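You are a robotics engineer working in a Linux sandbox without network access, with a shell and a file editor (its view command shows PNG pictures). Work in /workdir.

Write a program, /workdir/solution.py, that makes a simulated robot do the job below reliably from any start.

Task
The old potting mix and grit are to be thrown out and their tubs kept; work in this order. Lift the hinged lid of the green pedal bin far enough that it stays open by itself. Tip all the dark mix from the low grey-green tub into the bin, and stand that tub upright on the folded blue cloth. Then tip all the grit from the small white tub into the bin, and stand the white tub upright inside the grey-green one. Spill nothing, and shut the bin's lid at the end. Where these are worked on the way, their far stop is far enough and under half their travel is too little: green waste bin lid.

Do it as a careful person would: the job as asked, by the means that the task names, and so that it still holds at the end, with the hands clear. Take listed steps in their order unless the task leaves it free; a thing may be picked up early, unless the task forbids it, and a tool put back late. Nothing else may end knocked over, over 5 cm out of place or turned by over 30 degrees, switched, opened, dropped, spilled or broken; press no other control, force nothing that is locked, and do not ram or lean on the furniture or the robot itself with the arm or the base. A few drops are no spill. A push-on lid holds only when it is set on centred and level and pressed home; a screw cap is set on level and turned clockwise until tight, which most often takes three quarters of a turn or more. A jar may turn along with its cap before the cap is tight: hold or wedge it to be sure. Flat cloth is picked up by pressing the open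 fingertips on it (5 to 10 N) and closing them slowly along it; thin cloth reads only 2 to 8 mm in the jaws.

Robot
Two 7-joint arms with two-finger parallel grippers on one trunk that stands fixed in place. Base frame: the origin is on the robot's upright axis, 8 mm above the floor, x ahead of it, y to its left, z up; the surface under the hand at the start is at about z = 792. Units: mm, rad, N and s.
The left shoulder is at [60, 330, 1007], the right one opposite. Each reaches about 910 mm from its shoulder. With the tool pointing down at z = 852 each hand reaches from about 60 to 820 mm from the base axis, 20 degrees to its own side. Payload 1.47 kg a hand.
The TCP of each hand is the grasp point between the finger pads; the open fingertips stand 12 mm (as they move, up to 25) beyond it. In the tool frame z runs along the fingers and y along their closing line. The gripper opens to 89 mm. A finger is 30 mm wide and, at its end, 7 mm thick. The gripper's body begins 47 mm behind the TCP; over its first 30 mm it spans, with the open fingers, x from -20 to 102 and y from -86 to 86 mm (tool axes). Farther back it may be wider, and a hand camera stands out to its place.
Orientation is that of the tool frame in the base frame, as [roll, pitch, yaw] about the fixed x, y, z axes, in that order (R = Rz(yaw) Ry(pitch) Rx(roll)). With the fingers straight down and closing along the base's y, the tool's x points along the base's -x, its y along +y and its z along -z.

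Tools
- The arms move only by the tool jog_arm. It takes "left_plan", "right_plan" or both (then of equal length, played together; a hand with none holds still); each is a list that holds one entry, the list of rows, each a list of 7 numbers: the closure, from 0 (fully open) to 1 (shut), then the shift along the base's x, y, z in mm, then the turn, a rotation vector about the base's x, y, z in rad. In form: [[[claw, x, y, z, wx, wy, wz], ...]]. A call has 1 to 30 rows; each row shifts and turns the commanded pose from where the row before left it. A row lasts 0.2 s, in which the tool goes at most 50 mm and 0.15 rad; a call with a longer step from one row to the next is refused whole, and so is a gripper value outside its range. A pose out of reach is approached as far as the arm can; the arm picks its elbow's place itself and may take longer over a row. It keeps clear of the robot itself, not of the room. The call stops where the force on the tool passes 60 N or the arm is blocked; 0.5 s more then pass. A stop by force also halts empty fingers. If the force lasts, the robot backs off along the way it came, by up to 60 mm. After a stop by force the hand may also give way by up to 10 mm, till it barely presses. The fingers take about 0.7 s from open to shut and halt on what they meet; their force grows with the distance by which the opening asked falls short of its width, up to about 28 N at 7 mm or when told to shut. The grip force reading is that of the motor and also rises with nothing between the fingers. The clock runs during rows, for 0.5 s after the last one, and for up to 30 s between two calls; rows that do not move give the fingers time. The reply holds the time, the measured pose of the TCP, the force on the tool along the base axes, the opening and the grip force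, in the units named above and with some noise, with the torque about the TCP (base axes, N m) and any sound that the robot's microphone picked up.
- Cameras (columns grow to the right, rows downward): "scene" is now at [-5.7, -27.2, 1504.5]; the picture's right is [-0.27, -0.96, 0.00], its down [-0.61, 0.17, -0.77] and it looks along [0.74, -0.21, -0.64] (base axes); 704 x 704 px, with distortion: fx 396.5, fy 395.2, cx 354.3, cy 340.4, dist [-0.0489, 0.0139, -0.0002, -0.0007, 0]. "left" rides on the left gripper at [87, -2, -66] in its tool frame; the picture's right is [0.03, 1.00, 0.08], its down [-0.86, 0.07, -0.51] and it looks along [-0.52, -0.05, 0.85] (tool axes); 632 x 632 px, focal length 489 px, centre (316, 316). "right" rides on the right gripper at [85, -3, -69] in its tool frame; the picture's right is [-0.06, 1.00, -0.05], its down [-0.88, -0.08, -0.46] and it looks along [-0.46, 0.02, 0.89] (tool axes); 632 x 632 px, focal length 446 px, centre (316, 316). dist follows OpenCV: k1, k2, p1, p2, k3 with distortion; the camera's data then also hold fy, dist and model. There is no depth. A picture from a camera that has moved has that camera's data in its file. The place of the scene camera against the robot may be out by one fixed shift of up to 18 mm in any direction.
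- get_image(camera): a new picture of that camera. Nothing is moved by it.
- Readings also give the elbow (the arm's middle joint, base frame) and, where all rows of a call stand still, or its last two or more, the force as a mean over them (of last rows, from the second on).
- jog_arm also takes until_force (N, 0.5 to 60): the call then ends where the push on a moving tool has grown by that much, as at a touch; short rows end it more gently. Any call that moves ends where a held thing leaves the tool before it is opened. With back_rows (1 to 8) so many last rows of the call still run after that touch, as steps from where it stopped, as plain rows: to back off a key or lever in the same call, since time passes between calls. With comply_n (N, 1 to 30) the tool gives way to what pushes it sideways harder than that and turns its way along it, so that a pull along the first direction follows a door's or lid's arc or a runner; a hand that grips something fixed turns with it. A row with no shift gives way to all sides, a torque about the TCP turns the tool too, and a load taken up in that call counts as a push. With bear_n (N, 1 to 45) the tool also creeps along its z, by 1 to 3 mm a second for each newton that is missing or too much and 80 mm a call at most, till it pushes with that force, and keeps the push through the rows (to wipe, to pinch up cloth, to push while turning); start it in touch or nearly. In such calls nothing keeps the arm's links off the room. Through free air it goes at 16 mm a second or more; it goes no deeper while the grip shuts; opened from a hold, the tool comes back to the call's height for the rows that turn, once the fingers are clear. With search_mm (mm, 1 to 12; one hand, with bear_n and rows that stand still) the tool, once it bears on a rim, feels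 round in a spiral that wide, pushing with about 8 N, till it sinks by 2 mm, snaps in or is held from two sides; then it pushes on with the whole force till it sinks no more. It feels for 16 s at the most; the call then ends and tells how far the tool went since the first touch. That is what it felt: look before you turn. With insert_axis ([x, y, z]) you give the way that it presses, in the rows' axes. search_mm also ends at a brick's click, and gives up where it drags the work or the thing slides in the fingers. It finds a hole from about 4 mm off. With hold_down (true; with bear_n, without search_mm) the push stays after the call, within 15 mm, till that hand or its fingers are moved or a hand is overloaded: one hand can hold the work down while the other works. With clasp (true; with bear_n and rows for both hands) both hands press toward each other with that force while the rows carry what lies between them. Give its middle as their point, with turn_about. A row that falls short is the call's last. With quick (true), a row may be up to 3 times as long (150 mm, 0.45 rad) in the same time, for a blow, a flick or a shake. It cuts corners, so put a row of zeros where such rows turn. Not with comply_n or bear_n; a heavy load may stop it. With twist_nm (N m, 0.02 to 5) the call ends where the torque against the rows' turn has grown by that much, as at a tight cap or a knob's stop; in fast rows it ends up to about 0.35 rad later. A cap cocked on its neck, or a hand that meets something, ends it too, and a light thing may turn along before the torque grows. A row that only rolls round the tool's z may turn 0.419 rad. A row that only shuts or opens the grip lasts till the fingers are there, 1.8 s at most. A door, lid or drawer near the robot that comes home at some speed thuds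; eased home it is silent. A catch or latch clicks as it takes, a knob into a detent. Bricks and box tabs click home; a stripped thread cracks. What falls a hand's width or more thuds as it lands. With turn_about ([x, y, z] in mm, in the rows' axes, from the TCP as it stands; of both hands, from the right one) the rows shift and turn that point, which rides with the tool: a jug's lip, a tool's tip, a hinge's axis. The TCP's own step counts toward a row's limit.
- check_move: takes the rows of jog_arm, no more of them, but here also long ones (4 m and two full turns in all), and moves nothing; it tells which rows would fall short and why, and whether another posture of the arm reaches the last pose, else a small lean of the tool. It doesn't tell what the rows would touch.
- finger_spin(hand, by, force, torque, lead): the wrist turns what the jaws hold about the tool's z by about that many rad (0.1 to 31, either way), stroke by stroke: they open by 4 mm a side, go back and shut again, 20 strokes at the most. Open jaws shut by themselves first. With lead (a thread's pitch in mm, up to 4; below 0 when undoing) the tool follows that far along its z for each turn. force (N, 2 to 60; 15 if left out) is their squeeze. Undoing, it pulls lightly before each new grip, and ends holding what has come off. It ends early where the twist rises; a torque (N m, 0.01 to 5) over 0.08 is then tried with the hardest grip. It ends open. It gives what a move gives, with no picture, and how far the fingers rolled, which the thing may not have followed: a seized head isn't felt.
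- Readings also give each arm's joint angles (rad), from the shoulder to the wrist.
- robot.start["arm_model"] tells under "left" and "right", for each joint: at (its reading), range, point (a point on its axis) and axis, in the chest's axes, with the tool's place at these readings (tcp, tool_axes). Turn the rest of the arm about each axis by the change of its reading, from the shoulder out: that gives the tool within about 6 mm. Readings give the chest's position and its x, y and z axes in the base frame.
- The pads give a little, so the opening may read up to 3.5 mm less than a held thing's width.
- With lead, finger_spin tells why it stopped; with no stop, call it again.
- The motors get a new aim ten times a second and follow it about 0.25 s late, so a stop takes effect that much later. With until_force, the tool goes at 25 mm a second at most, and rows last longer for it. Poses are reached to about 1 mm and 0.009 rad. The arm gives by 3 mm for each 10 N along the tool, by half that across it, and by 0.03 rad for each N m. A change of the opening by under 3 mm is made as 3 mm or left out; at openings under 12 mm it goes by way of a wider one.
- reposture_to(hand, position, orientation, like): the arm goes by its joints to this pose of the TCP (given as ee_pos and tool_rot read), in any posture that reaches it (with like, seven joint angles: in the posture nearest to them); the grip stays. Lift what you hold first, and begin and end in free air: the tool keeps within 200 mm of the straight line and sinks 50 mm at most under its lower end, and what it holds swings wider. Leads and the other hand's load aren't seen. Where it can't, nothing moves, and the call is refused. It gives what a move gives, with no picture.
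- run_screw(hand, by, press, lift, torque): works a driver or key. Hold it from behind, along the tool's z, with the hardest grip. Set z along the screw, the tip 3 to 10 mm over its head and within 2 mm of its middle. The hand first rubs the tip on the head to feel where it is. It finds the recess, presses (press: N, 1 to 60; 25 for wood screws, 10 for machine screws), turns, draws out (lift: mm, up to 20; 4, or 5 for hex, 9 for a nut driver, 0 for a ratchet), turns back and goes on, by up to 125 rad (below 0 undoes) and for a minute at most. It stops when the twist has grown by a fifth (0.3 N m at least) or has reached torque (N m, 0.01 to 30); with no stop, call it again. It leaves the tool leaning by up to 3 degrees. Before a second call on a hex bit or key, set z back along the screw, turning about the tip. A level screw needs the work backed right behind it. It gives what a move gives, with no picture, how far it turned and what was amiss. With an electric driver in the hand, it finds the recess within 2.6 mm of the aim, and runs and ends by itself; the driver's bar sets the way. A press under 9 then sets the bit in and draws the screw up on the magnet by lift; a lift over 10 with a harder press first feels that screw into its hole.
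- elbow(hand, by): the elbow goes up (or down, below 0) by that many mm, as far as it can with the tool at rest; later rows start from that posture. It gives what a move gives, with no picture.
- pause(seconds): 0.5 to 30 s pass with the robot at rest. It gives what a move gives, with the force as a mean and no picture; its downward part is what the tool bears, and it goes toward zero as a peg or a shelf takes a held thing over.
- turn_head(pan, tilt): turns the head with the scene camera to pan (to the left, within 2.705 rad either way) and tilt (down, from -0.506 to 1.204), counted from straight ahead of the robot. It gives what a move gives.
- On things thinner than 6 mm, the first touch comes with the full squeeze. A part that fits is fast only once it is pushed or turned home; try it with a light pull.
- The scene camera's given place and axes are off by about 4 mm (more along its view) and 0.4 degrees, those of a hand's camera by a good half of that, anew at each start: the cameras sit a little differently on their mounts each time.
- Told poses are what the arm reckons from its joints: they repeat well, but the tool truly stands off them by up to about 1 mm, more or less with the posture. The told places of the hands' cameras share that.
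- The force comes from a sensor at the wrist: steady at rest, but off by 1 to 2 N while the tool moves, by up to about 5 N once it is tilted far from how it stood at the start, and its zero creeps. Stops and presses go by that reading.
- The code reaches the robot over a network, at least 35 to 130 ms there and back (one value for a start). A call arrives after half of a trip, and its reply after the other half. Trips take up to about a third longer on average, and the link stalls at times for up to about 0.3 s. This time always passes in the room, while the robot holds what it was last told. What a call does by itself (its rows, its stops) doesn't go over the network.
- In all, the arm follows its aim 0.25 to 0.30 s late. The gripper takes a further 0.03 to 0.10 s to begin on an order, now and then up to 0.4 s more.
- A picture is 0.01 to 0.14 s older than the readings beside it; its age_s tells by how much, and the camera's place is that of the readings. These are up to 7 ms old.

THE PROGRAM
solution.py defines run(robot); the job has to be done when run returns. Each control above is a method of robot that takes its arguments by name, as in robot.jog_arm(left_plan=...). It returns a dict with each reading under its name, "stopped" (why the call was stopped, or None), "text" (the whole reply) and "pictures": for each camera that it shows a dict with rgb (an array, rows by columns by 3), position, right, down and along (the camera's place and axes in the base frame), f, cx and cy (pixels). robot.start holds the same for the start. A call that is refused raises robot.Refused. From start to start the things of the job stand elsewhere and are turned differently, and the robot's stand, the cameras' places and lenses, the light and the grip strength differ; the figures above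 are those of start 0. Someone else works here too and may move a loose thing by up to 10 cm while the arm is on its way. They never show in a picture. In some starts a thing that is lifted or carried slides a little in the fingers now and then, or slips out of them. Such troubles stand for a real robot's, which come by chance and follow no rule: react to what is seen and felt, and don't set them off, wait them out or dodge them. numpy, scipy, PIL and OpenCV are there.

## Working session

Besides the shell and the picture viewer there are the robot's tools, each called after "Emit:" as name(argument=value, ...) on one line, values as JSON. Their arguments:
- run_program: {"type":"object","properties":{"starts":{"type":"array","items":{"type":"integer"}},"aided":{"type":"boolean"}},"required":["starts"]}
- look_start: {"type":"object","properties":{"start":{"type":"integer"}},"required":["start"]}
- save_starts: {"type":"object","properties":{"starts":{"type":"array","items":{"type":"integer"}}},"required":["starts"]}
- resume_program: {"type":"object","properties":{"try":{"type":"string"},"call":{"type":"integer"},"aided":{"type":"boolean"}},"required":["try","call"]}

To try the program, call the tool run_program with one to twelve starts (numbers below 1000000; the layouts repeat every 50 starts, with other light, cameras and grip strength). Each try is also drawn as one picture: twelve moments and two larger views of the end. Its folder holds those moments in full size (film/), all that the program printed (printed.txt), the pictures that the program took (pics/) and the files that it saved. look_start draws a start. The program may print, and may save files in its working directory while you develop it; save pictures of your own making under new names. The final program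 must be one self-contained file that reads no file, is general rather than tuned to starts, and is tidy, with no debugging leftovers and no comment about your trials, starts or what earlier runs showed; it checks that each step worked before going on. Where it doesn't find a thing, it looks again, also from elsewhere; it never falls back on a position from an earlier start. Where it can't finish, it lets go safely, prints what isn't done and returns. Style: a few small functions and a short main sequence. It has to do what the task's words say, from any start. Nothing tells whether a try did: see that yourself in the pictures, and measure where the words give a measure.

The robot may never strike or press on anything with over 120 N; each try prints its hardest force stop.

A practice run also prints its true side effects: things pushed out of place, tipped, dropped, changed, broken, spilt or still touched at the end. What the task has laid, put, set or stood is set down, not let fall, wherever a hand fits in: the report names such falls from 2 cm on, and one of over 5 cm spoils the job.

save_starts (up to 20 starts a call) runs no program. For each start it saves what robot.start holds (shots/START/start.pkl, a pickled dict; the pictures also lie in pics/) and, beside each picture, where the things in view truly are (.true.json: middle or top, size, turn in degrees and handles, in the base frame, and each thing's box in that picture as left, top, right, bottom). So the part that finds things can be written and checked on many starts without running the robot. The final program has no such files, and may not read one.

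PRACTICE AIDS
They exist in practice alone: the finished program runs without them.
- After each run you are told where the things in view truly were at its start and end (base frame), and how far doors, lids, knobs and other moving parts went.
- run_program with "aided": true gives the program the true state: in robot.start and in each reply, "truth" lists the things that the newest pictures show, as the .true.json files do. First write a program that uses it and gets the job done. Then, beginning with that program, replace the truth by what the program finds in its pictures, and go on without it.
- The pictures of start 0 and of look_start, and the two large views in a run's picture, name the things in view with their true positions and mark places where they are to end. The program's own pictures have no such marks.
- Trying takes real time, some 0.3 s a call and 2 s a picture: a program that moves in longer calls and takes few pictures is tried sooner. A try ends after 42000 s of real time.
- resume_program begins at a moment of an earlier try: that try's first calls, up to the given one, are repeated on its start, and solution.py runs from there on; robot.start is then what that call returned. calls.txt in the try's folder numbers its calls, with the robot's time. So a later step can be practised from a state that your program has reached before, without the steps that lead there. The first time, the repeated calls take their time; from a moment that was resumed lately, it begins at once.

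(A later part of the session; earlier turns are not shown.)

View /tmp/a.png

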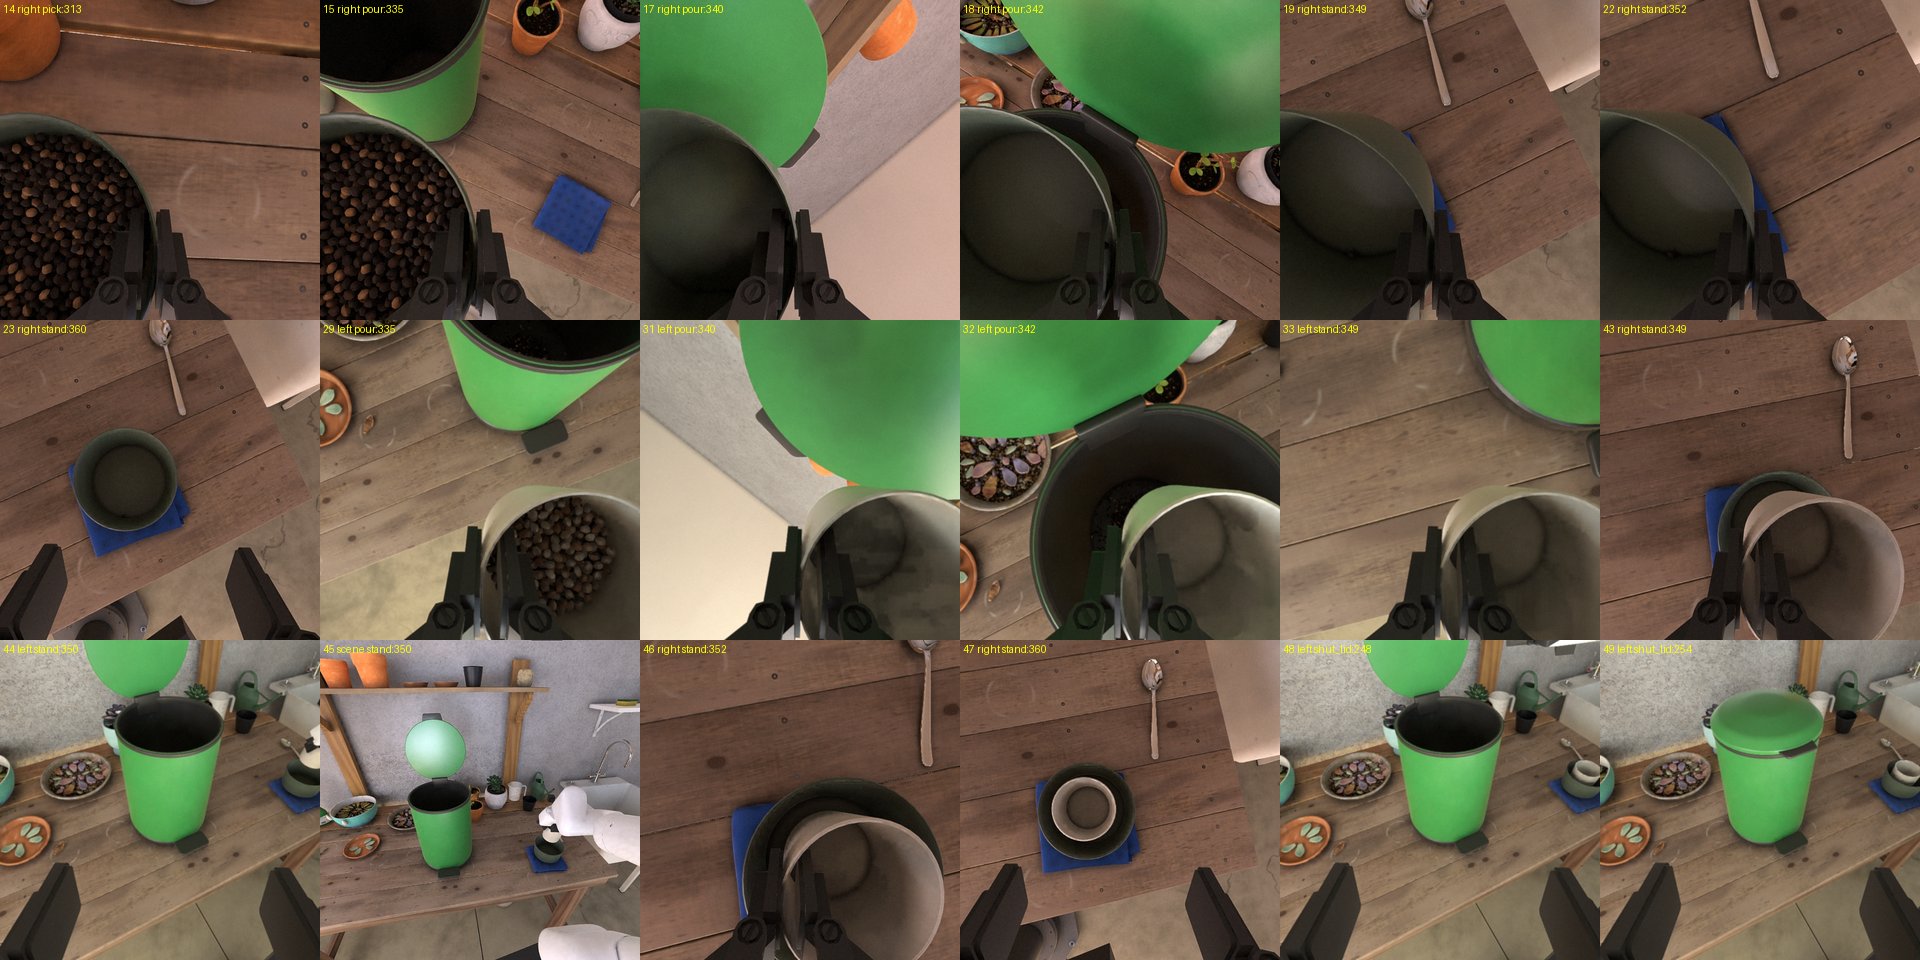

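```bash
cd /workdir && ls && ls dev && cat dev/main1.py
```

```text
dev
pics
runs
shots
solution.py
start0
e1.py
e2.py
e3.py
e4.py
harness.py
ik1.py
lg.sh
lib0.py
lidtest.py
main1.py
mock.py
mock1.py
p_head.py
p_see.py
pourtest.py
prof.py
sheet.py
show.py
slide.py
stubs.py
tab.py
tbin.py
tbin2.py
thand.py
ttub.py
ttub2.py
ttub3.py
ttub4.py
vis.py
from collections import namedtuple
from dataclasses import dataclass

import cv2
import numpy as np
from scipy.spatial.transform import Rotation

DEG = np.pi / 180
UP = np.array([0.0, 0.0, 1.0])
FLAT = np.array([1.0, 1.0, 0.0])

FULL_OPENING = 89.0
BIN_RADIUS, BIN_HEIGHT = 125.0, 345.0
LID_OPEN = 94 * DEG
FORK_OPENING = 58.0
HAND_OUTLINE = np.array([[x, s * y, z] for x, y, z in
                         [(104, 18, -55), (104, 18, -90), (20, 72, -47), (-20, 72, -47), (40, 60, -110), (-70, 30, -110),
                          (50, 50, -250), (-125, 50, -250)] for s in (1, -1)], float)
WRIST = np.array([-76.0, 0.0, -247.0])

OFF,LEANS=[72,50],[72,82]
Pose = namedtuple("Pose", "p R")


class Trouble(Exception):
    """A step did not work as planned."""


def unit(v):
    return v / np.linalg.norm(v)


def heading(angle):
    return np.stack([np.cos(angle), np.sin(angle), np.zeros_like(angle)], -1)


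def azimuth(v):
    return np.arctan2(v[1], v[0])


def span(v):
    return np.hypot(v[..., 0], v[..., 1])


def wrap(angle):
    return (angle + np.pi) % (2 * np.pi) - np.pi


def turn(vector):
    return Rotation.from_rotvec(vector).as_matrix()


def turn_between(start, end):
    return Rotation.from_matrix(end @ start.T).as_rotvec()


def tool_axes(toward, lean, roll=0.0):
    z = heading(toward) * np.sin(lean) - UP * np.cos(lean)
    x = heading(toward) * np.cos(lean) + UP * np.sin(lean)
    return np.column_stack([x, np.cross(z, x), z]) @ turn(roll * UP)


@dataclass
class Bin:
    mouth: np.ndarray
    yaw: float

    def lid(self, angle):
        """Hinge point and the lid's axes: toward the tab, to the robot's right, out of its top."""
        back = heading(self.yaw)
        along = UP * np.sin(angle) - back * np.cos(angle)
        normal = UP * np.cos(angle) + back * np.sin(angle)
        return Pose(self.mouth + BIN_RADIUS * back + 4 * UP, np.column_stack([along, np.cross(normal, along), normal]))


@dataclass
class Tub:
    name: str
    radius: float
    height: float
    rim: np.ndarray = None


class Hand:
    def __init__(self, robot, name):
        self.robot, self.name, self.reading = robot, name, robot.start
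        self.shoulder = np.add(robot.start["chest position"], robot.start["arm_model"][name]["point"][0])
        self.side = np.sign(self.shoulder[1])
        self.closure = 0.0
        self.load = None

    @property
    def pose(self):
        return Pose(np.array(self.reading[self.name + "_ee_pos"]),
                    Rotation.from_euler("xyz", self.reading[self.name + "_tool_rot"]).as_matrix())

    @property
    def opening(self):
        return self.reading[self.name + "_width"]

    def bearing(self, point):
        return azimuth(point - self.shoulder)

    def look(self):
        return self.robot.get_image(camera=self.name)["pictures"][self.name]

    def plans(self, poses, step):
        rows, last = [], self.pose
        for pose in poses:
            change = np.r_[pose.p - last.p, turn_between(last.R, pose.R)]
            count = int(max(np.linalg.norm(change[:3]) / step, np.linalg.norm(change[3:]) / 0.145)) + 1
            rows += [[self.closure, *(change / count).tolist()]] * count
            last = pose
        return [{self.name + "_plan": [rows[i:i + 30]]} for i in range(0, len(rows), 30)]

    def move(self, poses, step=45.0):
        for plan in self.plans(poses, step):
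            verdict = self.robot.check_move(**plan)["text"]
            if "fall short" in verdict:
                raise Trouble(verdict)
            self.reading = self.robot.jog_arm(**plan)
            if self.reading["stopped"]:
                raise Trouble(self.reading["stopped"])

    def shift(self, by, step=20.0):
        self.move([Pose(self.pose.p + by, self.pose.R)], step)

    def feel(self, by, force):
        for plan in self.plans([Pose(self.pose.p + by, self.pose.R)], 2.5):
            self.reading = self.robot.jog_arm(until_force=force, **plan)
            if self.reading["stopped"]:
                return True
        return False

    def set_opening(self, width):
        self.closure = 1 - width / FULL_OPENING
        self.reading = self.robot.jog_arm(**{self.name + "_plan": [[[self.closure, 0, 0, 0, 0, 0, 0]]]})

    def wait(self, seconds):
        self.reading = self.robot.pause(seconds=seconds)

    def travel(self, goal, around, step=45.0):
        """Go to a pose on a spiral round an upright axis, never nearer to it than the two ends are."""
        start = self.pose
        ends = [np.array([azimuth(around - e.p), span(e.p - around), e.p[2]]) for e in (start, goal)]
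        first, last = (turn(-self.bearing(e.p) * UP) @ e.R for e in (start, goal))
        length = np.linalg.norm((ends[1] - ends[0]) * [max(ends[0][1], ends[1][1]), 1, 1])
        count = int(max(length / step, np.linalg.norm(turn_between(start.R, goal.R)) / 0.12)) + 1
        poses = []
        for share in np.linspace(0, 1, count + 1)[1:]:
            angle, radius, z = ends[0] + share * (ends[1] - ends[0])
            p = around * FLAT - radius * heading(angle) + z * UP
            poses.append(Pose(p, turn(self.bearing(p) * UP) @ turn(share * turn_between(first, last)) @ first))
        self.move(poses, step)

    def unwind(self, pose, wrist=0.8):
        """Go to a pose by the joints, ending with the elbow up and the wrist untwisted."""
        like = [-self.side * self.bearing(pose.p), -0.8, 0, 2.3, 0, wrist, 0]
        self.reading = self.robot.reposture_to(hand=self.name, position=pose.p.tolist(), like=[float(q) for q in like],
                                               orientation=Rotation.from_matrix(pose.R).as_euler("xyz").tolist())


def rest_pose(hand, bin_):
    toward = hand.bearing(bin_.mouth)
    p = hand.shoulder * FLAT + 230 * heading(toward) + (bin_.mouth[2] + 180) * UP
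    return Pose(p, tool_axes(toward, 70 * DEG))


def rest(hand, bin_):
    pose = rest_pose(hand, bin_)
    try:
        hand.travel(pose, bin_.mouth)
    except Trouble:
        print('rest by joints')
        hand.unwind(pose)
    hand.set_opening(FULL_OPENING)
    if np.abs(hand.reading[hand.name + "_joint angles"])[2::2].max() > 0.25:
        hand.unwind(pose)


def fork_pose(hand, bin_, angle, out=0.0):
    lid = bin_.lid(angle)
    z = tool_axes(bin_.yaw - hand.side * np.interp(angle / DEG, [15, 94], OFF) * DEG, np.interp(angle / DEG, [15, 94], LEANS) * DEG)[:, 2]
    across = unit(lid.R[:, 2] - (lid.R[:, 2] @ z) * z)
    y = -hand.side * across
    knots = [6, 14, 30, 70]
    around = np.interp(angle / DEG, knots, [-3, 8, 45, 85]) * DEG
    radius = np.interp(angle / DEG, knots, [147, 105, 85, 72]) + out
    tip = lid.p + lid.R @ [BIN_RADIUS + radius * np.cos(around), -hand.side * radius * np.sin(around), -2]
    return Pose(tip + FORK_OPENING / 2 * across - 20 * z, np.column_stack([np.cross(y, z), y, z]))


def lid_hand(hands, bin_):
    def stretch(hand):
        pose = fork_pose(hand, bin_, LID_OPEN)
        return np.linalg.norm(pose.p + WRIST[2] * pose.R[:, 2] - hand.shoulder)
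    return min(hands, key=stretch)


def shifted(pose, by):
    return Pose(pose.p + by, pose.R)


def push_pose(hand, bin_, angle, lever=262.0):
    lid = bin_.lid(angle)
    tip = lid.p + lever * lid.R[:, 0]
    toward = bin_.yaw + np.clip(wrap(hand.bearing(tip) - bin_.yaw), -50 * DEG, 50 * DEG)
    R = tool_axes(toward, np.interp(angle / DEG, [0, 94], [72, 94]) * DEG)
    return Pose(tip - R @ [15, 0, 23], R)


def stretch(hand, pose):
    return np.linalg.norm(pose.p + pose.R @ WRIST - hand.shoulder)


def open_lid(hands, bin_):
    def cost(hand):
        shut, up = push_pose(hand, bin_, 0), push_pose(hand, bin_, LID_OPEN)
        return 3 * max(0, stretch(hand, up) - 610) + abs(wrap(hand.bearing(shut.p) - bin_.yaw)) / DEG + max(0, 230 - stretch(hand, shut))
    hand = min(hands, key=cost)
    other = hands[hand is hands[0]]
    below = shifted(push_pose(hand, bin_, 0), -20 * UP)
    hand.closure = 1.0
    hand.travel(shifted(below, 90 * UP - 70 * below.R[:, 2]), bin_.mouth)
    fit_bin([hand.look()], bin_)
    hand.move([shifted(below, -50 * below.R[:, 2] * FLAT)])
    fit_bin([hand.look(), other.look()], bin_)
    hand.move([below], 15)
    hand.look()
    arc = [push_pose(hand, bin_, a * DEG) for a in np.linspace(0, 92.5, 30)]
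    hand.move([p for p in arc if stretch(hand, p) < 640], 20)
    if stretch(hand, arc[-1]) >= 640:
        print('second push')
        hand.shift(-40 * heading(bin_.yaw))
        hand.move([push_pose(hand, bin_, a * DEG, 200) for a in (76, 92)], 20)
    hand.shift(-80 * hand.pose.R[:, 2], 40)
    rest(hand, bin_)
    fit_bin([h.look() for h in hands], bin_)


def shut_lid(hands, bin_):
    hand = lid_hand(hands, bin_)
    other = hands[hand is hands[0]]
    back = heading(bin_.yaw)
    hand.set_opening(FORK_OPENING)
    beside = fork_pose(hand, bin_, 88 * DEG, out=70)
    hand.travel(shifted(beside, -100 * back), bin_.mouth)
    fit_bin([other.look()], bin_)
    hand.move([beside, fork_pose(hand, bin_, 88 * DEG)], 20)
    hand.move([fork_pose(hand, bin_, a * DEG) for a in np.linspace(88, 0, 40)], 15)
    print('pressed', hand.feel(-70 * UP, 4), hand.pose.p[2] - bin_.mouth[2])
    hand.move([shifted(hand.pose, 22 * UP), shifted(hand.pose, 22 * UP - 60 * back)], 20)
    rest(hand, bin_)
    fit_bin([h.look() for h in hands], bin_)


def roomy_pose(hand, bin_, rim, held):
    """The tool pose that puts a held tub's rim at a point, upright, turned so that the arm has room."""
    def cost(pose, skew):
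        to_bin = span(pose.p + HAND_OUTLINE @ pose.R.T - bin_.mouth).min() - BIN_RADIUS
        fold = np.linalg.norm(pose.p + pose.R @ WRIST - hand.shoulder)
        return abs(skew) + 5 * max(0, 35 - to_bin) + 2 * max(0, 220 - fold)
    options = []
    for skew in range(-90, 91, 5):
        toward = hand.bearing(rim) + np.arcsin(held.p[1] / span(rim - hand.shoulder)) + skew * DEG
        pose = Pose(rim + turn(toward * UP) @ held.p, turn(toward * UP) @ held.R)
        options.append((cost(pose, skew), skew, pose))
    return min(options)[2]


def pinch(hand, bin_, tub, depth=34.0):
    """The tool's pose for a grip on the wall, in a frame at the rim's middle whose x the fingers lean toward."""
    lean = np.interp(span(tub.rim - hand.shoulder), [400, 650, 780, 860], [22, 32, 38, 52]) * DEG
    wall = np.sign(wrap(hand.bearing(tub.rim) - hand.bearing(bin_.mouth)))
    R = tool_axes(0.0, lean)
    low, front = R @ [-15, 0, 24], R @ [15, 0, 24]
    rear = low[0] - depth * np.tan(lean)
    bulge = (front[0] - rear) ** 2 / (8 * tub.radius)
    return Pose(np.array([-(front[0] + rear) / 2, wall * (tub.radius - 1 - bulge / 2), -low[2] - depth]), R)


def view_pose(hand, R, point, distance):
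    camera, along = np.array([86.0, 0, -67]), np.array([-0.48, 0, 0.88])
    return Pose(point - R @ (camera + distance * along), R)


def pick(hand, bin_, tub):
    overview = hand.shoulder * FLAT + (bin_.mouth[0] - (200 if hand.side > 0 else 130)) * heading(0.0) + (bin_.mouth[2] + 40) * UP
    hand.travel(Pose(overview, tool_axes(0.0, (32 if hand.side > 0 else 48) * DEG)), bin_.mouth) if tub.rim is None else None
    find_tub([hand.look()], tub)
    R = roomy_pose(hand, bin_, tub.rim, pinch(hand, bin_, tub)).R
    hand.travel(view_pose(hand, R, tub.rim + 40 * unit((tub.rim - bin_.mouth) * FLAT), 270), bin_.mouth)
    find_tub([hand.look()], tub)
    held = pinch(hand, bin_, tub)
    pose = roomy_pose(hand, bin_, tub.rim, held)
    hand.move([shifted(pose, 85 * UP - 25 * unit(pose.R[:, 2] * FLAT))])
    find_tub([hand.look()], tub)
    hand.set_opening(30)
    pose = roomy_pose(hand, bin_, tub.rim, held)
    hand.move([shifted(pose, 50 * UP), shifted(pose, 17 * UP)], 15)
    hand.look()
    was = tub.rim
    find_tub([], tub)
    if span(was - tub.rim) > 8:
        print('moved')
        hand.shift(60 * UP); hand.set_opening(FULL_OPENING)
        return pick(hand, bin_, tub)
    hand.set_opening(12)
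    print('dig', hand.feel(-17 * UP, 8), round(hand.pose.p[2] - pose.p[2]), end='; ')
    hand.set_opening(0)
    hand.load = held
    hand.shift(40 * UP, 10)
    hand.look()
    print('w', hand.opening, end='; ')


def pour_pose(hand, bin_, tub, share):
    held, toward = hand.load, hand.bearing(bin_.mouth)
    lean = np.arccos(-held.R[2, 2])
    first, most = max(lean, min(lean + 14 * DEG, 46 * DEG)), min(lean + 25 * DEG, 60 * DEG)
    R = turn(heading(toward) * np.sign(held.p[1]) * 133 * DEG * share) @ tool_axes(
        toward, np.interp(share, [0, 0.25, 0.5, 1], [first, most, most, first]))
    tub_axes = R @ held.R.T
    axis, tcp = tub_axes[:, 2], tub_axes @ held.p
    below = max(tub.radius * span(axis) + tub.height * max(axis[2], 0), -(tcp + HAND_OUTLINE[:10] @ R.T)[:, 2].min())
    short = np.interp(share, [0, 0.3], [25, 0]) * heading(toward)
    return Pose(bin_.mouth - 15 * axis * FLAT - short + (below + 28) * UP + tcp, R)


def pour(hands, hand, bin_, tub):
    other = hands[hand is hands[0]]
    near = shifted(pour_pose(hand, bin_, tub, 0), -240 * heading(hand.bearing(bin_.mouth)))
    near = Pose(near.p, turn(hand.bearing(near.p) * UP) @ hand.load.R)
    hand.travel(near, bin_.mouth, 30)
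    hand.look()
    fit_bin([other.look()], bin_)
    hand.move([pour_pose(hand, bin_, tub, 0)], 25)
    hand.move([pour_pose(hand, bin_, tub, s) for s in np.linspace(0, 1, 51)[1:]], 25)
    hand.wait(1.0)
    hand.look()
    hand.move([pour_pose(hand, bin_, tub, s) for s in np.linspace(1, 0, 25)[1:]], 25)
    hand.look()
    hand.move([near], 30)


def stand(hand, bin_, tub, spot):
    pose = roomy_pose(hand, bin_, spot + tub.height * UP, hand.load)
    hand.travel(shifted(pose, 105 * UP), bin_.mouth, 30)
    hand.look()
    hand.robot.get_image(camera='left' if hand.name == 'right' else 'right'); hand.robot.get_image(camera='scene')
    hand.move([shifted(pose, 22 * UP)], 15)
    hand.look()
    print('down', hand.feel(-45 * UP, 6), round(hand.pose.p[2] - pose.p[2]), end='; ')
    hand.set_opening(22)
    hand.load = None
    tub.rim = spot + tub.height * UP
    hand.shift(50 * UP, 15)
    hand.closure = 0
    hand.travel(view_pose(hand, pose.R, tub.rim + 30 * unit((tub.rim - bin_.mouth) * FLAT), 270), bin_.mouth)
    find_tub([hand.look()], tub)


def run(robot):
    hands = left, right = Hand(robot, "left"), Hand(robot, "right")
    mix, grit = Tub("tub of potting mix", 67.0, 62.0), Tub("tub of grit", 41.5, 75.0)
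    bin_ = Bin(None, None)
    fit_bin(list(robot.start["pictures"].values()), bin_)
    for hand in hands:
        hand.unwind(Pose(hand.shoulder + [280, 0, 250], tool_axes(0.0, 20 * DEG)), 1.5)
        rest(hand, bin_)
    fit_bin([h.look() for h in hands], bin_)
    robot.get_image(camera='scene')
    open_lid(hands, bin_)
    robot.get_image(camera='scene')
    pick(right, bin_, mix)
    pour(hands, right, bin_, mix)
    stand(right, bin_, mix, find_cloth())
    rest(right, bin_)
    pick(left, bin_, grit)
    pour(hands, left, bin_, grit)
    stand(left, bin_, grit, bin_.mouth + [-160, 180, -BIN_HEIGHT])
    rest(left, bin_)
    pick(right, bin_, grit)
    right.shift(60 * UP)
    find_tub([], mix)
    stand(right, bin_, grit, mix.rim - (mix.height - 4) * UP)
    rest(right, bin_)
    shut_lid(hands, bin_)
    robot.get_image(camera='scene')
```

```bash
cd /workdir && cat dev/p_head.py dev/p_see.py; echo ------; cat dev/stubs.py; echo ------; cat dev/harness.py; echo -----; cat dev/vis.py
```

```text
from collections import namedtuple
from dataclasses import dataclass

import cv2
import numpy as np
from scipy.spatial.transform import Rotation

DEG = np.pi / 180
UP = np.array([0.0, 0.0, 1.0])
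FLAT = np.array([1.0, 1.0, 0.0])

FULL_OPENING = 89.0
BIN_RADIUS, BIN_HEIGHT = 125.0, 345.0
LID_OPEN = 94 * DEG
FORK_OPENING = 58.0
HAND_OUTLINE = np.array([[x, s * y, z] for x, y, z in
                         [(104, 18, -55), (104, 18, -90), (20, 72, -47), (-20, 72, -47), (40, 60, -110), (-70, 30, -110),
                          (50, 50, -250), (-125, 50, -250)] for s in (1, -1)], float)
WRIST = np.array([-76.0, 0.0, -247.0])

OFF,LEANS=[72,50],[72,82]
Pose = namedtuple("Pose", "p R")


class Trouble(Exception):
    """A step did not work as planned."""


def unit(v):
    return v / np.linalg.norm(v)


def heading(angle):
    return np.stack([np.cos(angle), np.sin(angle), np.zeros_like(angle)], -1)


def azimuth(v):
    return np.arctan2(v[1], v[0])


def span(v):
    return np.hypot(v[..., 0], v[..., 1])


def wrap(angle):
    return (angle + np.pi) % (2 * np.pi) - np.pi


def turn(vector):
    return Rotation.from_rotvec(vector).as_matrix()


def turn_between(start, end):
    return Rotation.from_matrix(end @ start.T).as_rotvec()


def tool_axes(toward, lean, roll=0.0):
    z = heading(toward) * np.sin(lean) - UP * np.cos(lean)
    x = heading(toward) * np.cos(lean) + UP * np.sin(lean)
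    return np.column_stack([x, np.cross(z, x), z]) @ turn(roll * UP)


class Picture:
    """A camera picture that is read at points of the room."""

    def __init__(self, data):
        self.data, self.position = data, np.array(data["position"], float)
        rgb = cv2.GaussianBlur(data["rgb"].astype(np.float32), (0, 0), 1.0)
        r, g, b = cv2.split(rgb)
        self.tone = np.log(rgb + 12)
        self.green = np.clip(4 * (g - np.maximum(r, b)) / (g + 80), 0, 1)
        self.blue = (b - np.maximum(r, g)) / (b + 20)

    def read(self, layer, points):
        """The values of a layer where the points appear; NaN for points out of view."""
        cam = self.data
        local = (points.reshape(-1, 3) - self.position) @ np.array([cam["right"], cam["down"], cam["along"]]).T
        x, y = np.clip(local[:, :2] / np.maximum(local[:, 2:], 1), -1.6, 1.6).T
        k1, k2, p1, p2, k3 = cam.get("dist", np.zeros(5))
        r2 = x * x + y * y
        gain = 1 + r2 * (k1 + r2 * (k2 + r2 * k3)) + 2 * (p1 * y + p2 * x)
        pixels = [cam["cx"] + cam["f"] * (x * gain + p2 * r2), cam["cy"] + cam.get("fy", cam["f"]) * (y * gain + p1 * r2)]
        columns, rows = np.float32(pixels).reshape(2, len(points), -1)
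        values = cv2.remap(layer, columns, rows, cv2.INTER_LINEAR, borderValue=(np.nan,) * 3)
        return values.reshape(points.shape[:-1] + layer.shape[2:])

    def step(self, layer, points, across):
        """How much a layer rises across the points, 0 out of view."""
        return np.nan_to_num(self.read(layer, points + across) - self.read(layer, points - across))


def best_fit(score, guess, spread):
    """The parameters near a guess that score highest, found by narrowing a cloud of samples."""
    rng = np.random.default_rng(0)
    cloud = guess + rng.normal(size=(600, len(guess))) * spread
    for _ in range(9):
        elite = cloud[np.argsort(-score(cloud))[:20]]
        cloud = np.vstack([elite[:5], elite[:5].mean(0) + rng.normal(size=(120, 20)) @ (elite - elite.mean(0)) / 4.5])
    return elite[0]


def lid_axes(yaw, angle):
    """Directions fixed to the lid: from the hinge to the tab, to the robot's right, and out of its top."""
    back, angle = heading(yaw), np.asarray(angle)[..., None]
    along, normal = UP * np.sin(angle) - back * np.cos(angle), UP * np.cos(angle) + back * np.sin(angle)
    return along, np.cross(normal, along), normal


def grid(*axes):
    return np.stack(np.meshgrid(*axes), -1).reshape(-1, len(axes))


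def green_edges(picture, edges, reach):
    return np.hstack([picture.step(picture.green, points, reach * inward) for points, inward in edges]).mean(1)


def body_match(picture, states, reach):
    """How clearly green ends on the outline of the bin's body, for states (x, y, z, yaw, lid angle)."""
    mouth = states[:, None, :3]
    view = picture.position - mouth
    facing, graze = np.arctan2(view[..., 1], view[..., 0]), np.arccos(np.minimum(121 / span(view), 1))
    front = heading(facing + graze * np.linspace(-0.9, 0.9, 20))
    sides = heading(facing + graze * np.tile([1, -1], 12))
    return green_edges(picture, [(mouth + 121 * front - 9.5 * UP, -UP),
                                 (mouth + 121 * front[:, ::2] - 316 * UP, 2 * UP),
                                 (mouth + 121 * sides - np.linspace(30, 290, 24)[:, None] * UP, -sides)], reach)


def lid_match(picture, states, reach):
    """The same for the outline of the lid and of its dark tab."""
    along, right, normal = lid_axes(states[:, 3:4], states[:, 4:5])
    middle = states[:, None, :3] + BIN_RADIUS * (heading(states[:, 3:4]) + along) + 4 * UP
    around = np.linspace(25 * DEG, 335 * DEG, 40)[:, None]
    outward = np.cos(around) * along + np.sin(around) * right
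    sign, share = np.tile([1, -1], 4)[:, None], np.linspace(-1, 1, 8)[:, None]
    return green_edges(picture, [(middle + 124 * outward - 1.5 * normal, -outward),
                                 (middle + (130 + 10 * share) * along + 36.5 * sign * right + 5 * normal, sign * right),
                                 (middle + 143 * along + 30 * share * right + 2 * normal, along),
                                 (middle + 122 * along + 30 * share * right + 5 * normal, -along)], reach)


def find_bin(pictures):
    def score(matches, reach):
        return lambda states: sum(match(p, states, reach) for p in pictures for match in matches)
    states = grid(np.arange(350, 950, 15), np.arange(-400, 400, 15), BENCH_GUESS + BIN_HEIGHT)
    mouth = best_fit(score([body_match], 6), states[score([body_match], 14)(states).argmax()], 18)
    mouth = best_fit(score([body_match], 3), mouth, 4)
    states = grid(*mouth, np.arange(-75, 76, 2) * DEG, np.r_[0, 10:95:3] * DEG)
    state = states[score([lid_match], 5)(states).argmax()]
    state = best_fit(score([body_match, lid_match], 3), state, [4, 4, 4, 2 * DEG, DEG])
    return state, [(body_match(p, state[None], 5)[0], lid_match(p, state[None], 5)[0]) for p in pictures]


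BENCH_GUESS = 800
RING = heading(np.linspace(0, 2 * np.pi, 72, endpoint=False))


def ring_match(picture, centres, radius, reach, outward=RING):
    """How plainly an edge runs all the way round circles; texture averages out along each of twelve arcs."""
    steps = picture.step(picture.tone, centres[:, None] + radius * outward, reach * outward)
    arcs = steps.reshape(len(centres), 12, -1, 3).mean(2)
    strength = np.hypot(arcs.mean(2), 4 * arcs.std(2))
    return (strength / (strength + 0.25)).mean(1)
------


def fit_bin(pics, bin_):
    b = TRUE['green waste bin']; bin_.mouth = np.array([*b['centre'][:2], b['foot_top_z'][1]]); bin_.yaw = (b['yaw'] + 90) * DEG
def find_tub(pics, tub):
    t = TRUE[tub.name]; tub.rim = np.array([*t['centre'][:2], t['foot_top_z'][1]])
def find_cloth():
    c = TRUE['folded cleaning cloth']; return np.array([*c['centre'][:2], c['top_z']])
------


# ---------------- development harness ----------------
import sys, pickle, time
np.set_printoptions(precision=2, suppress=True, linewidth=220)
TRUE = {}
class Spy:
    def __init__(s, robot):
        s.r = robot; s.start = robot.start; s.Refused = robot.Refused; s.shots = []; s.n = 0; s.log = open('log.txt', 'w'); s.take(robot.start); s.last = {}
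    def take(s, r):
        t = r.get('truth') or []
        for x in (t if isinstance(t, list) else t['things']): TRUE[x['name']] = dict(x, n=s.n)
    def where(s):
        f = sys._getframe(2); n = []
        while f:
            if f.f_globals is globals(): n.append('%s:%d' % (f.f_code.co_name, f.f_lineno))
            f = f.f_back
        return '>'.join([x for x in n[::-1] if x.split(':')[0] not in ('run', 'move', 'look', 'shift', 'attempt', '<lambda>', '<listcomp>')][-3:])
    def __getattr__(s, name):
        def call(**kw):
            s.n += 1; w = s.where()
            try: r = getattr(s.r, name)(**kw)
            except s.Refused as e:
                print(s.n, w, name, 'REFUSED', e, file=s.log, flush=True); raise
            s.take(r)
            if name == 'get_image':
                pic = {k: v for k, v in r['pictures'][kw['camera']].items() if k != 'rgb'}
                s.shots.append(dict(pic, tag=w, cam=kw['camera'], n=s.n, truth=dict(TRUE), read={k: v for k, v in r.items() if k not in ('pictures', 'truth')}))
                pickle.dump(s.shots, open('shots.pkl', 'wb'))
                print(s.n, w, 'picture', len(s.shots) - 1, kw['camera'], file=s.log, flush=True)
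            elif name == 'check_move':
                if 'fall short' in r['text']: print(s.n, w, r['text'], file=s.log, flush=True)
            else:
                h = kw.get('hand') or ('left' if 'left_plan' in kw else 'right' if 'right_plan' in kw else s.h); s.h = h
                print(s.n, 't%.0f' % r['time_s'], w, h[0].upper(), np.round(r[h + '_ee_pos']), 'q', np.array(r[h + '_joint angles']), 'F', np.array(r[h + '_force']), 'w', r[h + '_width'],
                      (r['stopped'] or '')[:90], [l for l in r['text'].split('\n') if not l.startswith(('left_', 'right_', 'left joints', 'right joints', 'chest', 'head', 'time_s', 'stopped'))] or '', file=s.log, flush=True)
            for k in ('green waste bin', 'green waste bin lid', 'tub of potting mix', 'tub of grit', 'folded cleaning cloth'):
                if k in TRUE:
                    t = TRUE[k]; v = np.array([t['now']] if 'now' in t else [*t['centre'], t.get('tilt', 0)], float)
                    if k not in s.last or np.abs(v - s.last[k]).max() > 1.5:
                        print('       *', k, v, file=s.log, flush=True); s.last[k] = v
            for h in ('left', 'right'):
                if h + '_width' in r and 1 < r[h + '_width'] < 11.4:
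                    for k in ('tub of potting mix', 'tub of grit'):
                        if k not in TRUE: continue
                        v = Rotation.from_euler('xyz', r[h + '_tool_rot']).inv().apply(np.subtract(TRUE[k]['centre'], r[h + '_ee_pos']))
                        if np.linalg.norm(v) < 120 and np.abs(v - s.last.get(h + k, 0)).max() > 2.5:
                            print('       * INHAND', h, k, v.round(), 'w', r[h + '_width'], w, file=s.log, flush=True); s.last[h + k] = v
            return r
        return call
    h = 'left'
_run = run
def run(robot):
    global print
    spy = Spy(robot); import builtins
    def print(*a, file=None, flush=True, end='\n'):
        builtins.print(*a, file=spy.log, flush=True)
        if file is None: builtins.print(*a, end=end)
    try: _run(spy)
    except Trouble as e: print('TROUBLE', e)
-----
import sys,json,glob;sys.path.insert(0,'/workdir/dev')
from lib0 import *
from sheet import sheet
def project(pic,P):
    d=(np.asarray(P,float)-pic['position'])@np.array([pic['right'],pic['down'],pic['along']]).T
    x,y=d[...,0]/d[...,2],d[...,1]/d[...,2]
    k1,k2,p1,p2,k3=pic.get('dist',np.zeros(5));r=x*x+y*y;g=1+r*(k1+r*(k2+r*k3))
    return np.stack([pic['cx']+pic['f']*(x*g+2*p1*x*y+p2*(r+2*x*x)),pic['cy']+pic.get('fy',pic['f'])*(y*g+p1*(r+2*y*y)+2*p2*x*y)],-1)
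def circle(c,r,n=60):
    a=np.linspace(0,2*np.pi,n,endpoint=False);return np.array(c,float)+r*np.stack([np.cos(a),np.sin(a),0*a],-1)
def draw(pic,curves,s=2,gamma=1):
    im=cv2.resize(((pic['rgb']/255.)**gamma*255).astype(np.uint8),None,fx=s,fy=s,interpolation=cv2.INTER_CUBIC)
    cols=[(255,0,0),(255,255,0),(0,255,255),(255,0,255),(255,255,255),(0,0,255)]
    for i,c in enumerate(curves):
        for u,v in project(pic,c).reshape(-1,2)*s:
            if abs(u)<1e4 and abs(v)<1e4: cv2.circle(im,(int(u),int(v)),1,cols[i%6],-1)
    return im
def load(f): return pickle.load(open(f,'rb'))
def start(s):
    return load(f'/workdir/shots/{s}/start.pkl'),{t['name']:t for t in json.load(open(f'/workdir/shots/{s}/pics/000_scene.true.json'))['things']}
def hit(pic,u,v,p0,n):
    d=np.array(pic['along'])+(u-pic['cx'])/pic['f']*np.array(pic['right'])+(v-pic['cy'])/pic['f']*np.array(pic['down'])
    return pic['position']+d*((np.array(p0)-pic['position'])@n)/(d@n)
def shots(run):
    from PIL import Image
    S=load(run+'/shots.pkl');F=sorted([f for f in glob.glob(run+'/pics/*.png') if not f.split('/')[-1].startswith('000')],key=lambda f:int(f.split('/')[-1].split('_')[0]))
    for s,f in zip(S,F):
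        assert s['cam'] in f;s['rgb']=np.array(Image.open(f).convert('RGB'));s['file']=f
    return S[:len(F)]
```

```bash
cd /workdir && ls runs shots && cat dev/ttub4.py && cat dev/mock1.py && sed -n 1,200p dev/mock.py && cat dev/lg.sh dev/show.py dev/sheet.py
```

```text
runs:
003_start0
004_start0
005_start0
006_start0
007_start0
007_start1
007_start20
007_start4
008_start20
009_start1
009_start10
009_start11
009_start12
009_start2
009_start3
009_start36
009_start5
009_start6
009_start7
009_start8
009_start9
010_start10
010_start12
010_start13
010_start14
010_start15
010_start16
010_start17
010_start18
010_start19
010_start21
010_start22
010_start9

shots:
0
1
10
11
12
13
14
15
16
17
18
19
2
20
21
22
23
24
25
26
27
28
29
3
30
31
32
33
34
35
36
37
4
5
6
7
8
9
from tbin import *
O=load('/tmp/tub2.pkl');ims=[];lab=[]
for n in ('tub of potting mix','tub of grit'):
    T=np.array([o[3] for o in O if o[0]==n and o[1]]);print(n,len(T));print(np.nanpercentile(T,[0,2,50,98,100],axis=0))
    lo,hi=np.nanmin(T,0)-.03,np.nanmax(T,0)+.03
    F=[(o[2]-np.nan_to_num(np.maximum(0,np.maximum(lo-o[3],o[3]-hi)).sum(),nan=1),o) for o in O if o[0]==n and o[6]>45]
    for s,o in sorted(F,key=lambda x:-x[0])[:12]: print(o[5],round(s,2),o[3]);ims.append(o[4]);lab.append('%.2f'%s)
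sheet(ims,'/tmp/a.png',12,150,lab)
from mock import *
M=module('/workdir/dev/main1.py')
def one(a,v=False):
    s,seed=a;d,L=layout(s,seed);r=Mock(d,L,v)
    def fit_bin(p,b): b.mouth=L['mouth'];b.yaw=float(L['yaw'])
    def find_tub(p,t):
        if t.rim is None: t.rim=L['mix' if t.radius>50 else 'grit']
    M.fit_bin=fit_bin;M.find_tub=find_tub;M.find_cloth=lambda:L['cloth'];M.print=lambda *a:0
    try: M.run(r);msg=''
    except (M.Trouble,Refused) as e: msg=str(e)
    return a,msg,r.worst,r.t
if __name__=='__main__':
    if len(sys.argv)>2: print(one((int(sys.argv[1]),int(sys.argv[2])),True));sys.exit()
    from multiprocessing import Pool
    R=Pool(2).map(one,[(s,int(sys.argv[1])) for s in range(38)])
    for a,msg,w,t in R:
        if msg: print(a,msg)
    for k in R[0][2]:
        print(k,[(w[k][0],a[0],w[k][1]) for a,m,w,t in sorted([x for x in R if k in x[2]],key=lambda x:x[2][k][0])[:4]])
    print('t',np.median([x[3] for x in R]))
"""kinematic stand-in for the robot"""
import sys,json,importlib.util;sys.path.insert(0,'/workdir/dev')
from vis import *
class Refused(Exception): pass
def layout(s,seed=None):
    d,T=start(s)
    b=T['green waste bin']
    L=dict(mouth=np.array([*b['centre'][:2],b['foot_top_z'][1]]),yaw=D(b['yaw']+90))
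    for k,n in (('mix','tub of potting mix'),('grit','tub of grit')): L[k]=np.array([*T[n]['centre'][:2],T[n]['foot_top_z'][1]])
    c=T['folded cleaning cloth'];L['cloth']=np.array([*c['centre'][:2],c['top_z']])
    if seed:
        rng=np.random.default_rng(seed*100+s)
        while True:
            M={k:np.copy(v) for k,v in L.items()}
            k=rng.choice(['mix','grit','cloth']);M[k]=M[k]+heading(rng.uniform(0,7))*rng.uniform(50,100)
            M['yaw']=D(rng.uniform(-24,27))
            h=lambda a,b:np.hypot(*(M[a]-M[b])[:2])
            if h('mix','mouth')>215 and h('grit','mouth')>190 and h('cloth','mouth')>235 and h('cloth','mix')>170 and M['grit'][0]>M['mouth'][0]-250 and M['cloth'][0]>M['mouth'][0]-260 and M['mix'][0]<M['mouth'][0]+220: return d,M
    return d,L
class Mock:
    Refused=Refused
    def __init__(s,d,L,verbose=False):
        s.start=d;s.L=L;s.K={k:Kin(d,k) for k in('left','right')};s.q={k:np.array(d[k+'_joint angles']) for k in s.K};s.w={k:89. for k in s.K}
        s.v=verbose;s.worst={};s.t=0;s.touch=None
    def where(s):
        f=sys._getframe();n=[]
        while f:
            if 'main' in f.f_code.co_filename or 'solution' in f.f_code.co_filename: n.append('%s:%d'%(f.f_code.co_name,f.f_lineno))
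            f=f.f_back
        return '>'.join([x for x in n[::-1] if x.split(':')[0] not in ('move','travel','shift','attempt','<lambda>')][-3:])
    def note(s,k,v,x=''):
        if k not in s.worst or v<s.worst[k][0]: s.worst[k]=(round(float(v),2),s.where()+x)
    def spheres(s,k,q):
        p,R,P,A=s.K[k].fk(q);w=s.w[k]
        loc=[(88,0,-68,22),(0,25,-90,38),(0,-25,-90,38),(0,w*0.3+40,-50,18),(0,-w*0.3-40,-50,18),(-50,0,-110,22),(0,0,-150,45),(0,0,-200,48),(0,0,-247,50)]
        S=[np.r_[p+R@l[:3],l[3]] for l in loc]
        for a,b in ((P[3],P[5]),(P[1],P[3])): S+=[np.r_[a+u*(b-a),55] for u in (0,.25,.5,.75,1)]
        return np.array(S),p,R
    def audit(s,k,q):
        S,p,R=s.spheres(k,q);m=s.L['mouth']
        dr=np.hypot(*(S[:,:2]-m[:2]).T)-125;dz=S[:,2]-m[2]
        c=np.where((dr>0)&(dz>0),np.hypot(dr,dz),np.maximum(dr,dz))-S[:,3];s.note('bin',c.min(),'#%d'%c.argmin())
        s.note('bench',(S[:,2]-S[:,3]).min()-m[2]+345)
        o='left' if k=='right' else 'right';O,po,_=s.spheres(o,s.q[o]);O=np.vstack([O,np.r_[po,55]])
        s.note('arms',(np.linalg.norm(S[:,None,:3]-O[None,:,:3],axis=2)-S[:,None,3]-O[None,:,3]).min())
        s.note('mast',(np.hypot(S[:,0],S[:,1])-S[:,3]).min()-60)
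        K=s.K[k];mar=np.minimum(q-K.lo,K.hi-q)
        s.note('j57',mar[[4,6]].min());s.note('fold',K.hi[3]-q[3]);s.note('stretch',q[3]);s.note('j',mar[[0,1,2,5]].min())
    def reply(s,stopped=None,text=''):
        r=dict(stopped=stopped,text=text,time_s=s.t)
        for k in s.K:
            p,R,_,_=s.K[k].fk(s.q[k]);r[k+'_ee_pos']=p.tolist();r[k+'_tool_rot']=Rot.from_matrix(R).as_euler('xyz').tolist();r[k+'_joint angles']=s.q[k].tolist();r[k+'_width']=s.w[k]
            r[k+'_force']=[0,0,0]
        return r
    def play(s,k,rows,audit):
        q=s.q[k];p,R,_,_=s.K[k].fk(q);worst=0
        for r in rows:
            assert np.linalg.norm(r[1:4])<=50 and np.linalg.norm(r[4:])<=0.15 or not audit
            for _ in range(2):
                p=p+np.array(r[1:4])/2;R=rv(np.array(r[4:])/2)@R
                q2,e=s.K[k].ik(p,R,q,it=12);worst=max(worst,e)
                if audit: s.note('jump',-np.abs(q2-q).max())
                q=q2
            if audit: s.w[k]=max(6,89*(1-r[0]));s.audit(k,q);s.t+=.2
        return q,worst
    def check_move(s,**kw):
        k='left' if 'left_plan' in kw else 'right';q,e=s.play(k,kw[k+'_plan'][0],False)
        return dict(text='would fall short %.0f %s q=%s'%(e,s.where(),q) if e>3 else 'every row is in reach',stopped=None)
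    def jog_arm(s,until_force=None,**kw):
        k='left' if 'left_plan' in kw else 'right';rows=kw[k+'_plan'][0];assert len(rows)<=30
        if until_force: rows=rows[:int(len(rows)*(0.5 if len(rows)<25 else .8))]
        s.q[k],e=s.play(k,rows,True);s.t+=.6
        if s.v: print(k,s.where(),s.K[k].fk(s.q[k])[0].round(),s.q[k])
        return s.reply('the force on the tool changed by as much as was asked' if until_force else None)
    def pause(s,seconds): s.t+=seconds;return s.reply()
    def get_image(s,camera):
        r=s.reply();r['pictures']={camera:s.start['pictures'][camera]};return r
    def reposture_to(s,hand,position,orientation,like):
        like=np.array(like);q,e=s.K[hand].ik(np.array(position),Rot.from_euler('xyz',orientation).as_matrix(),like,like)
        if e>3: raise Refused('no way')
        for u in np.linspace(0,1,12): s.audit(hand,s.q[hand]+u*(q-s.q[hand]))
        if s.v: print(hand,'reposture',s.q[hand],q)
        if s.t>15: s.note('unwind',-np.abs(q-s.q[hand]).max())
        s.q[hand]=q;s.t+=3;return s.reply()
def module(path):
    sp=importlib.util.spec_from_file_location('main',path);M=importlib.util.module_from_spec(sp);sys.modules['main']=M;sp.loader.exec_module(M);return M
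#!/bin/bash
# compact log
grep -v ' picture ' $1/log.txt | sed -E 's/ q \[[^]]*\]//; s/stopped in row ([0-9]+) \([a-z]+ hand\):/STOP\1/; s/  +/ /g; s/>(travel|set_opening|wait|feel):[0-9]+//' | cut -c1-${2:-150}
from vis import *
S=shots(sys.argv[1]);idx=eval(sys.argv[4]) if len(sys.argv)>4 else range(len(S))
sheet([S[i]['rgb'] for i in idx],'/tmp/a.png',int(sys.argv[2]),int(sys.argv[3]),['%d %s %s'%(i,S[i]['cam'],S[i]['tag']) for i in idx])
import sys
from PIL import Image, ImageDraw
def sheet(files,out,cols=3,size=None,labels=None):
    ims=[Image.open(f).convert('RGB') if isinstance(f,str) else Image.fromarray(f) for f in files]
    if size: ims=[i.resize((size,int(size*i.height/i.width)),Image.LANCZOS) for i in ims]
    w=max(i.width for i in ims);h=max(i.height for i in ims)
    S=Image.new('RGB',(w*cols,h*((len(ims)+cols-1)//cols)))
    for k,i in enumerate(ims):
        S.paste(i,(k%cols*w,k//cols*h))
        ImageDraw.Draw(S).text((k%cols*w+3,k//cols*h+3),str(labels[k]) if labels else (files[k][-40:] if isinstance(files[k],str) else str(k)),fill=(255,255,0))
    S.save(out)
if __name__=='__main__':
    sheet(sys.argv[4:],sys.argv[1],int(sys.argv[2]),int(sys.argv[3]))
```

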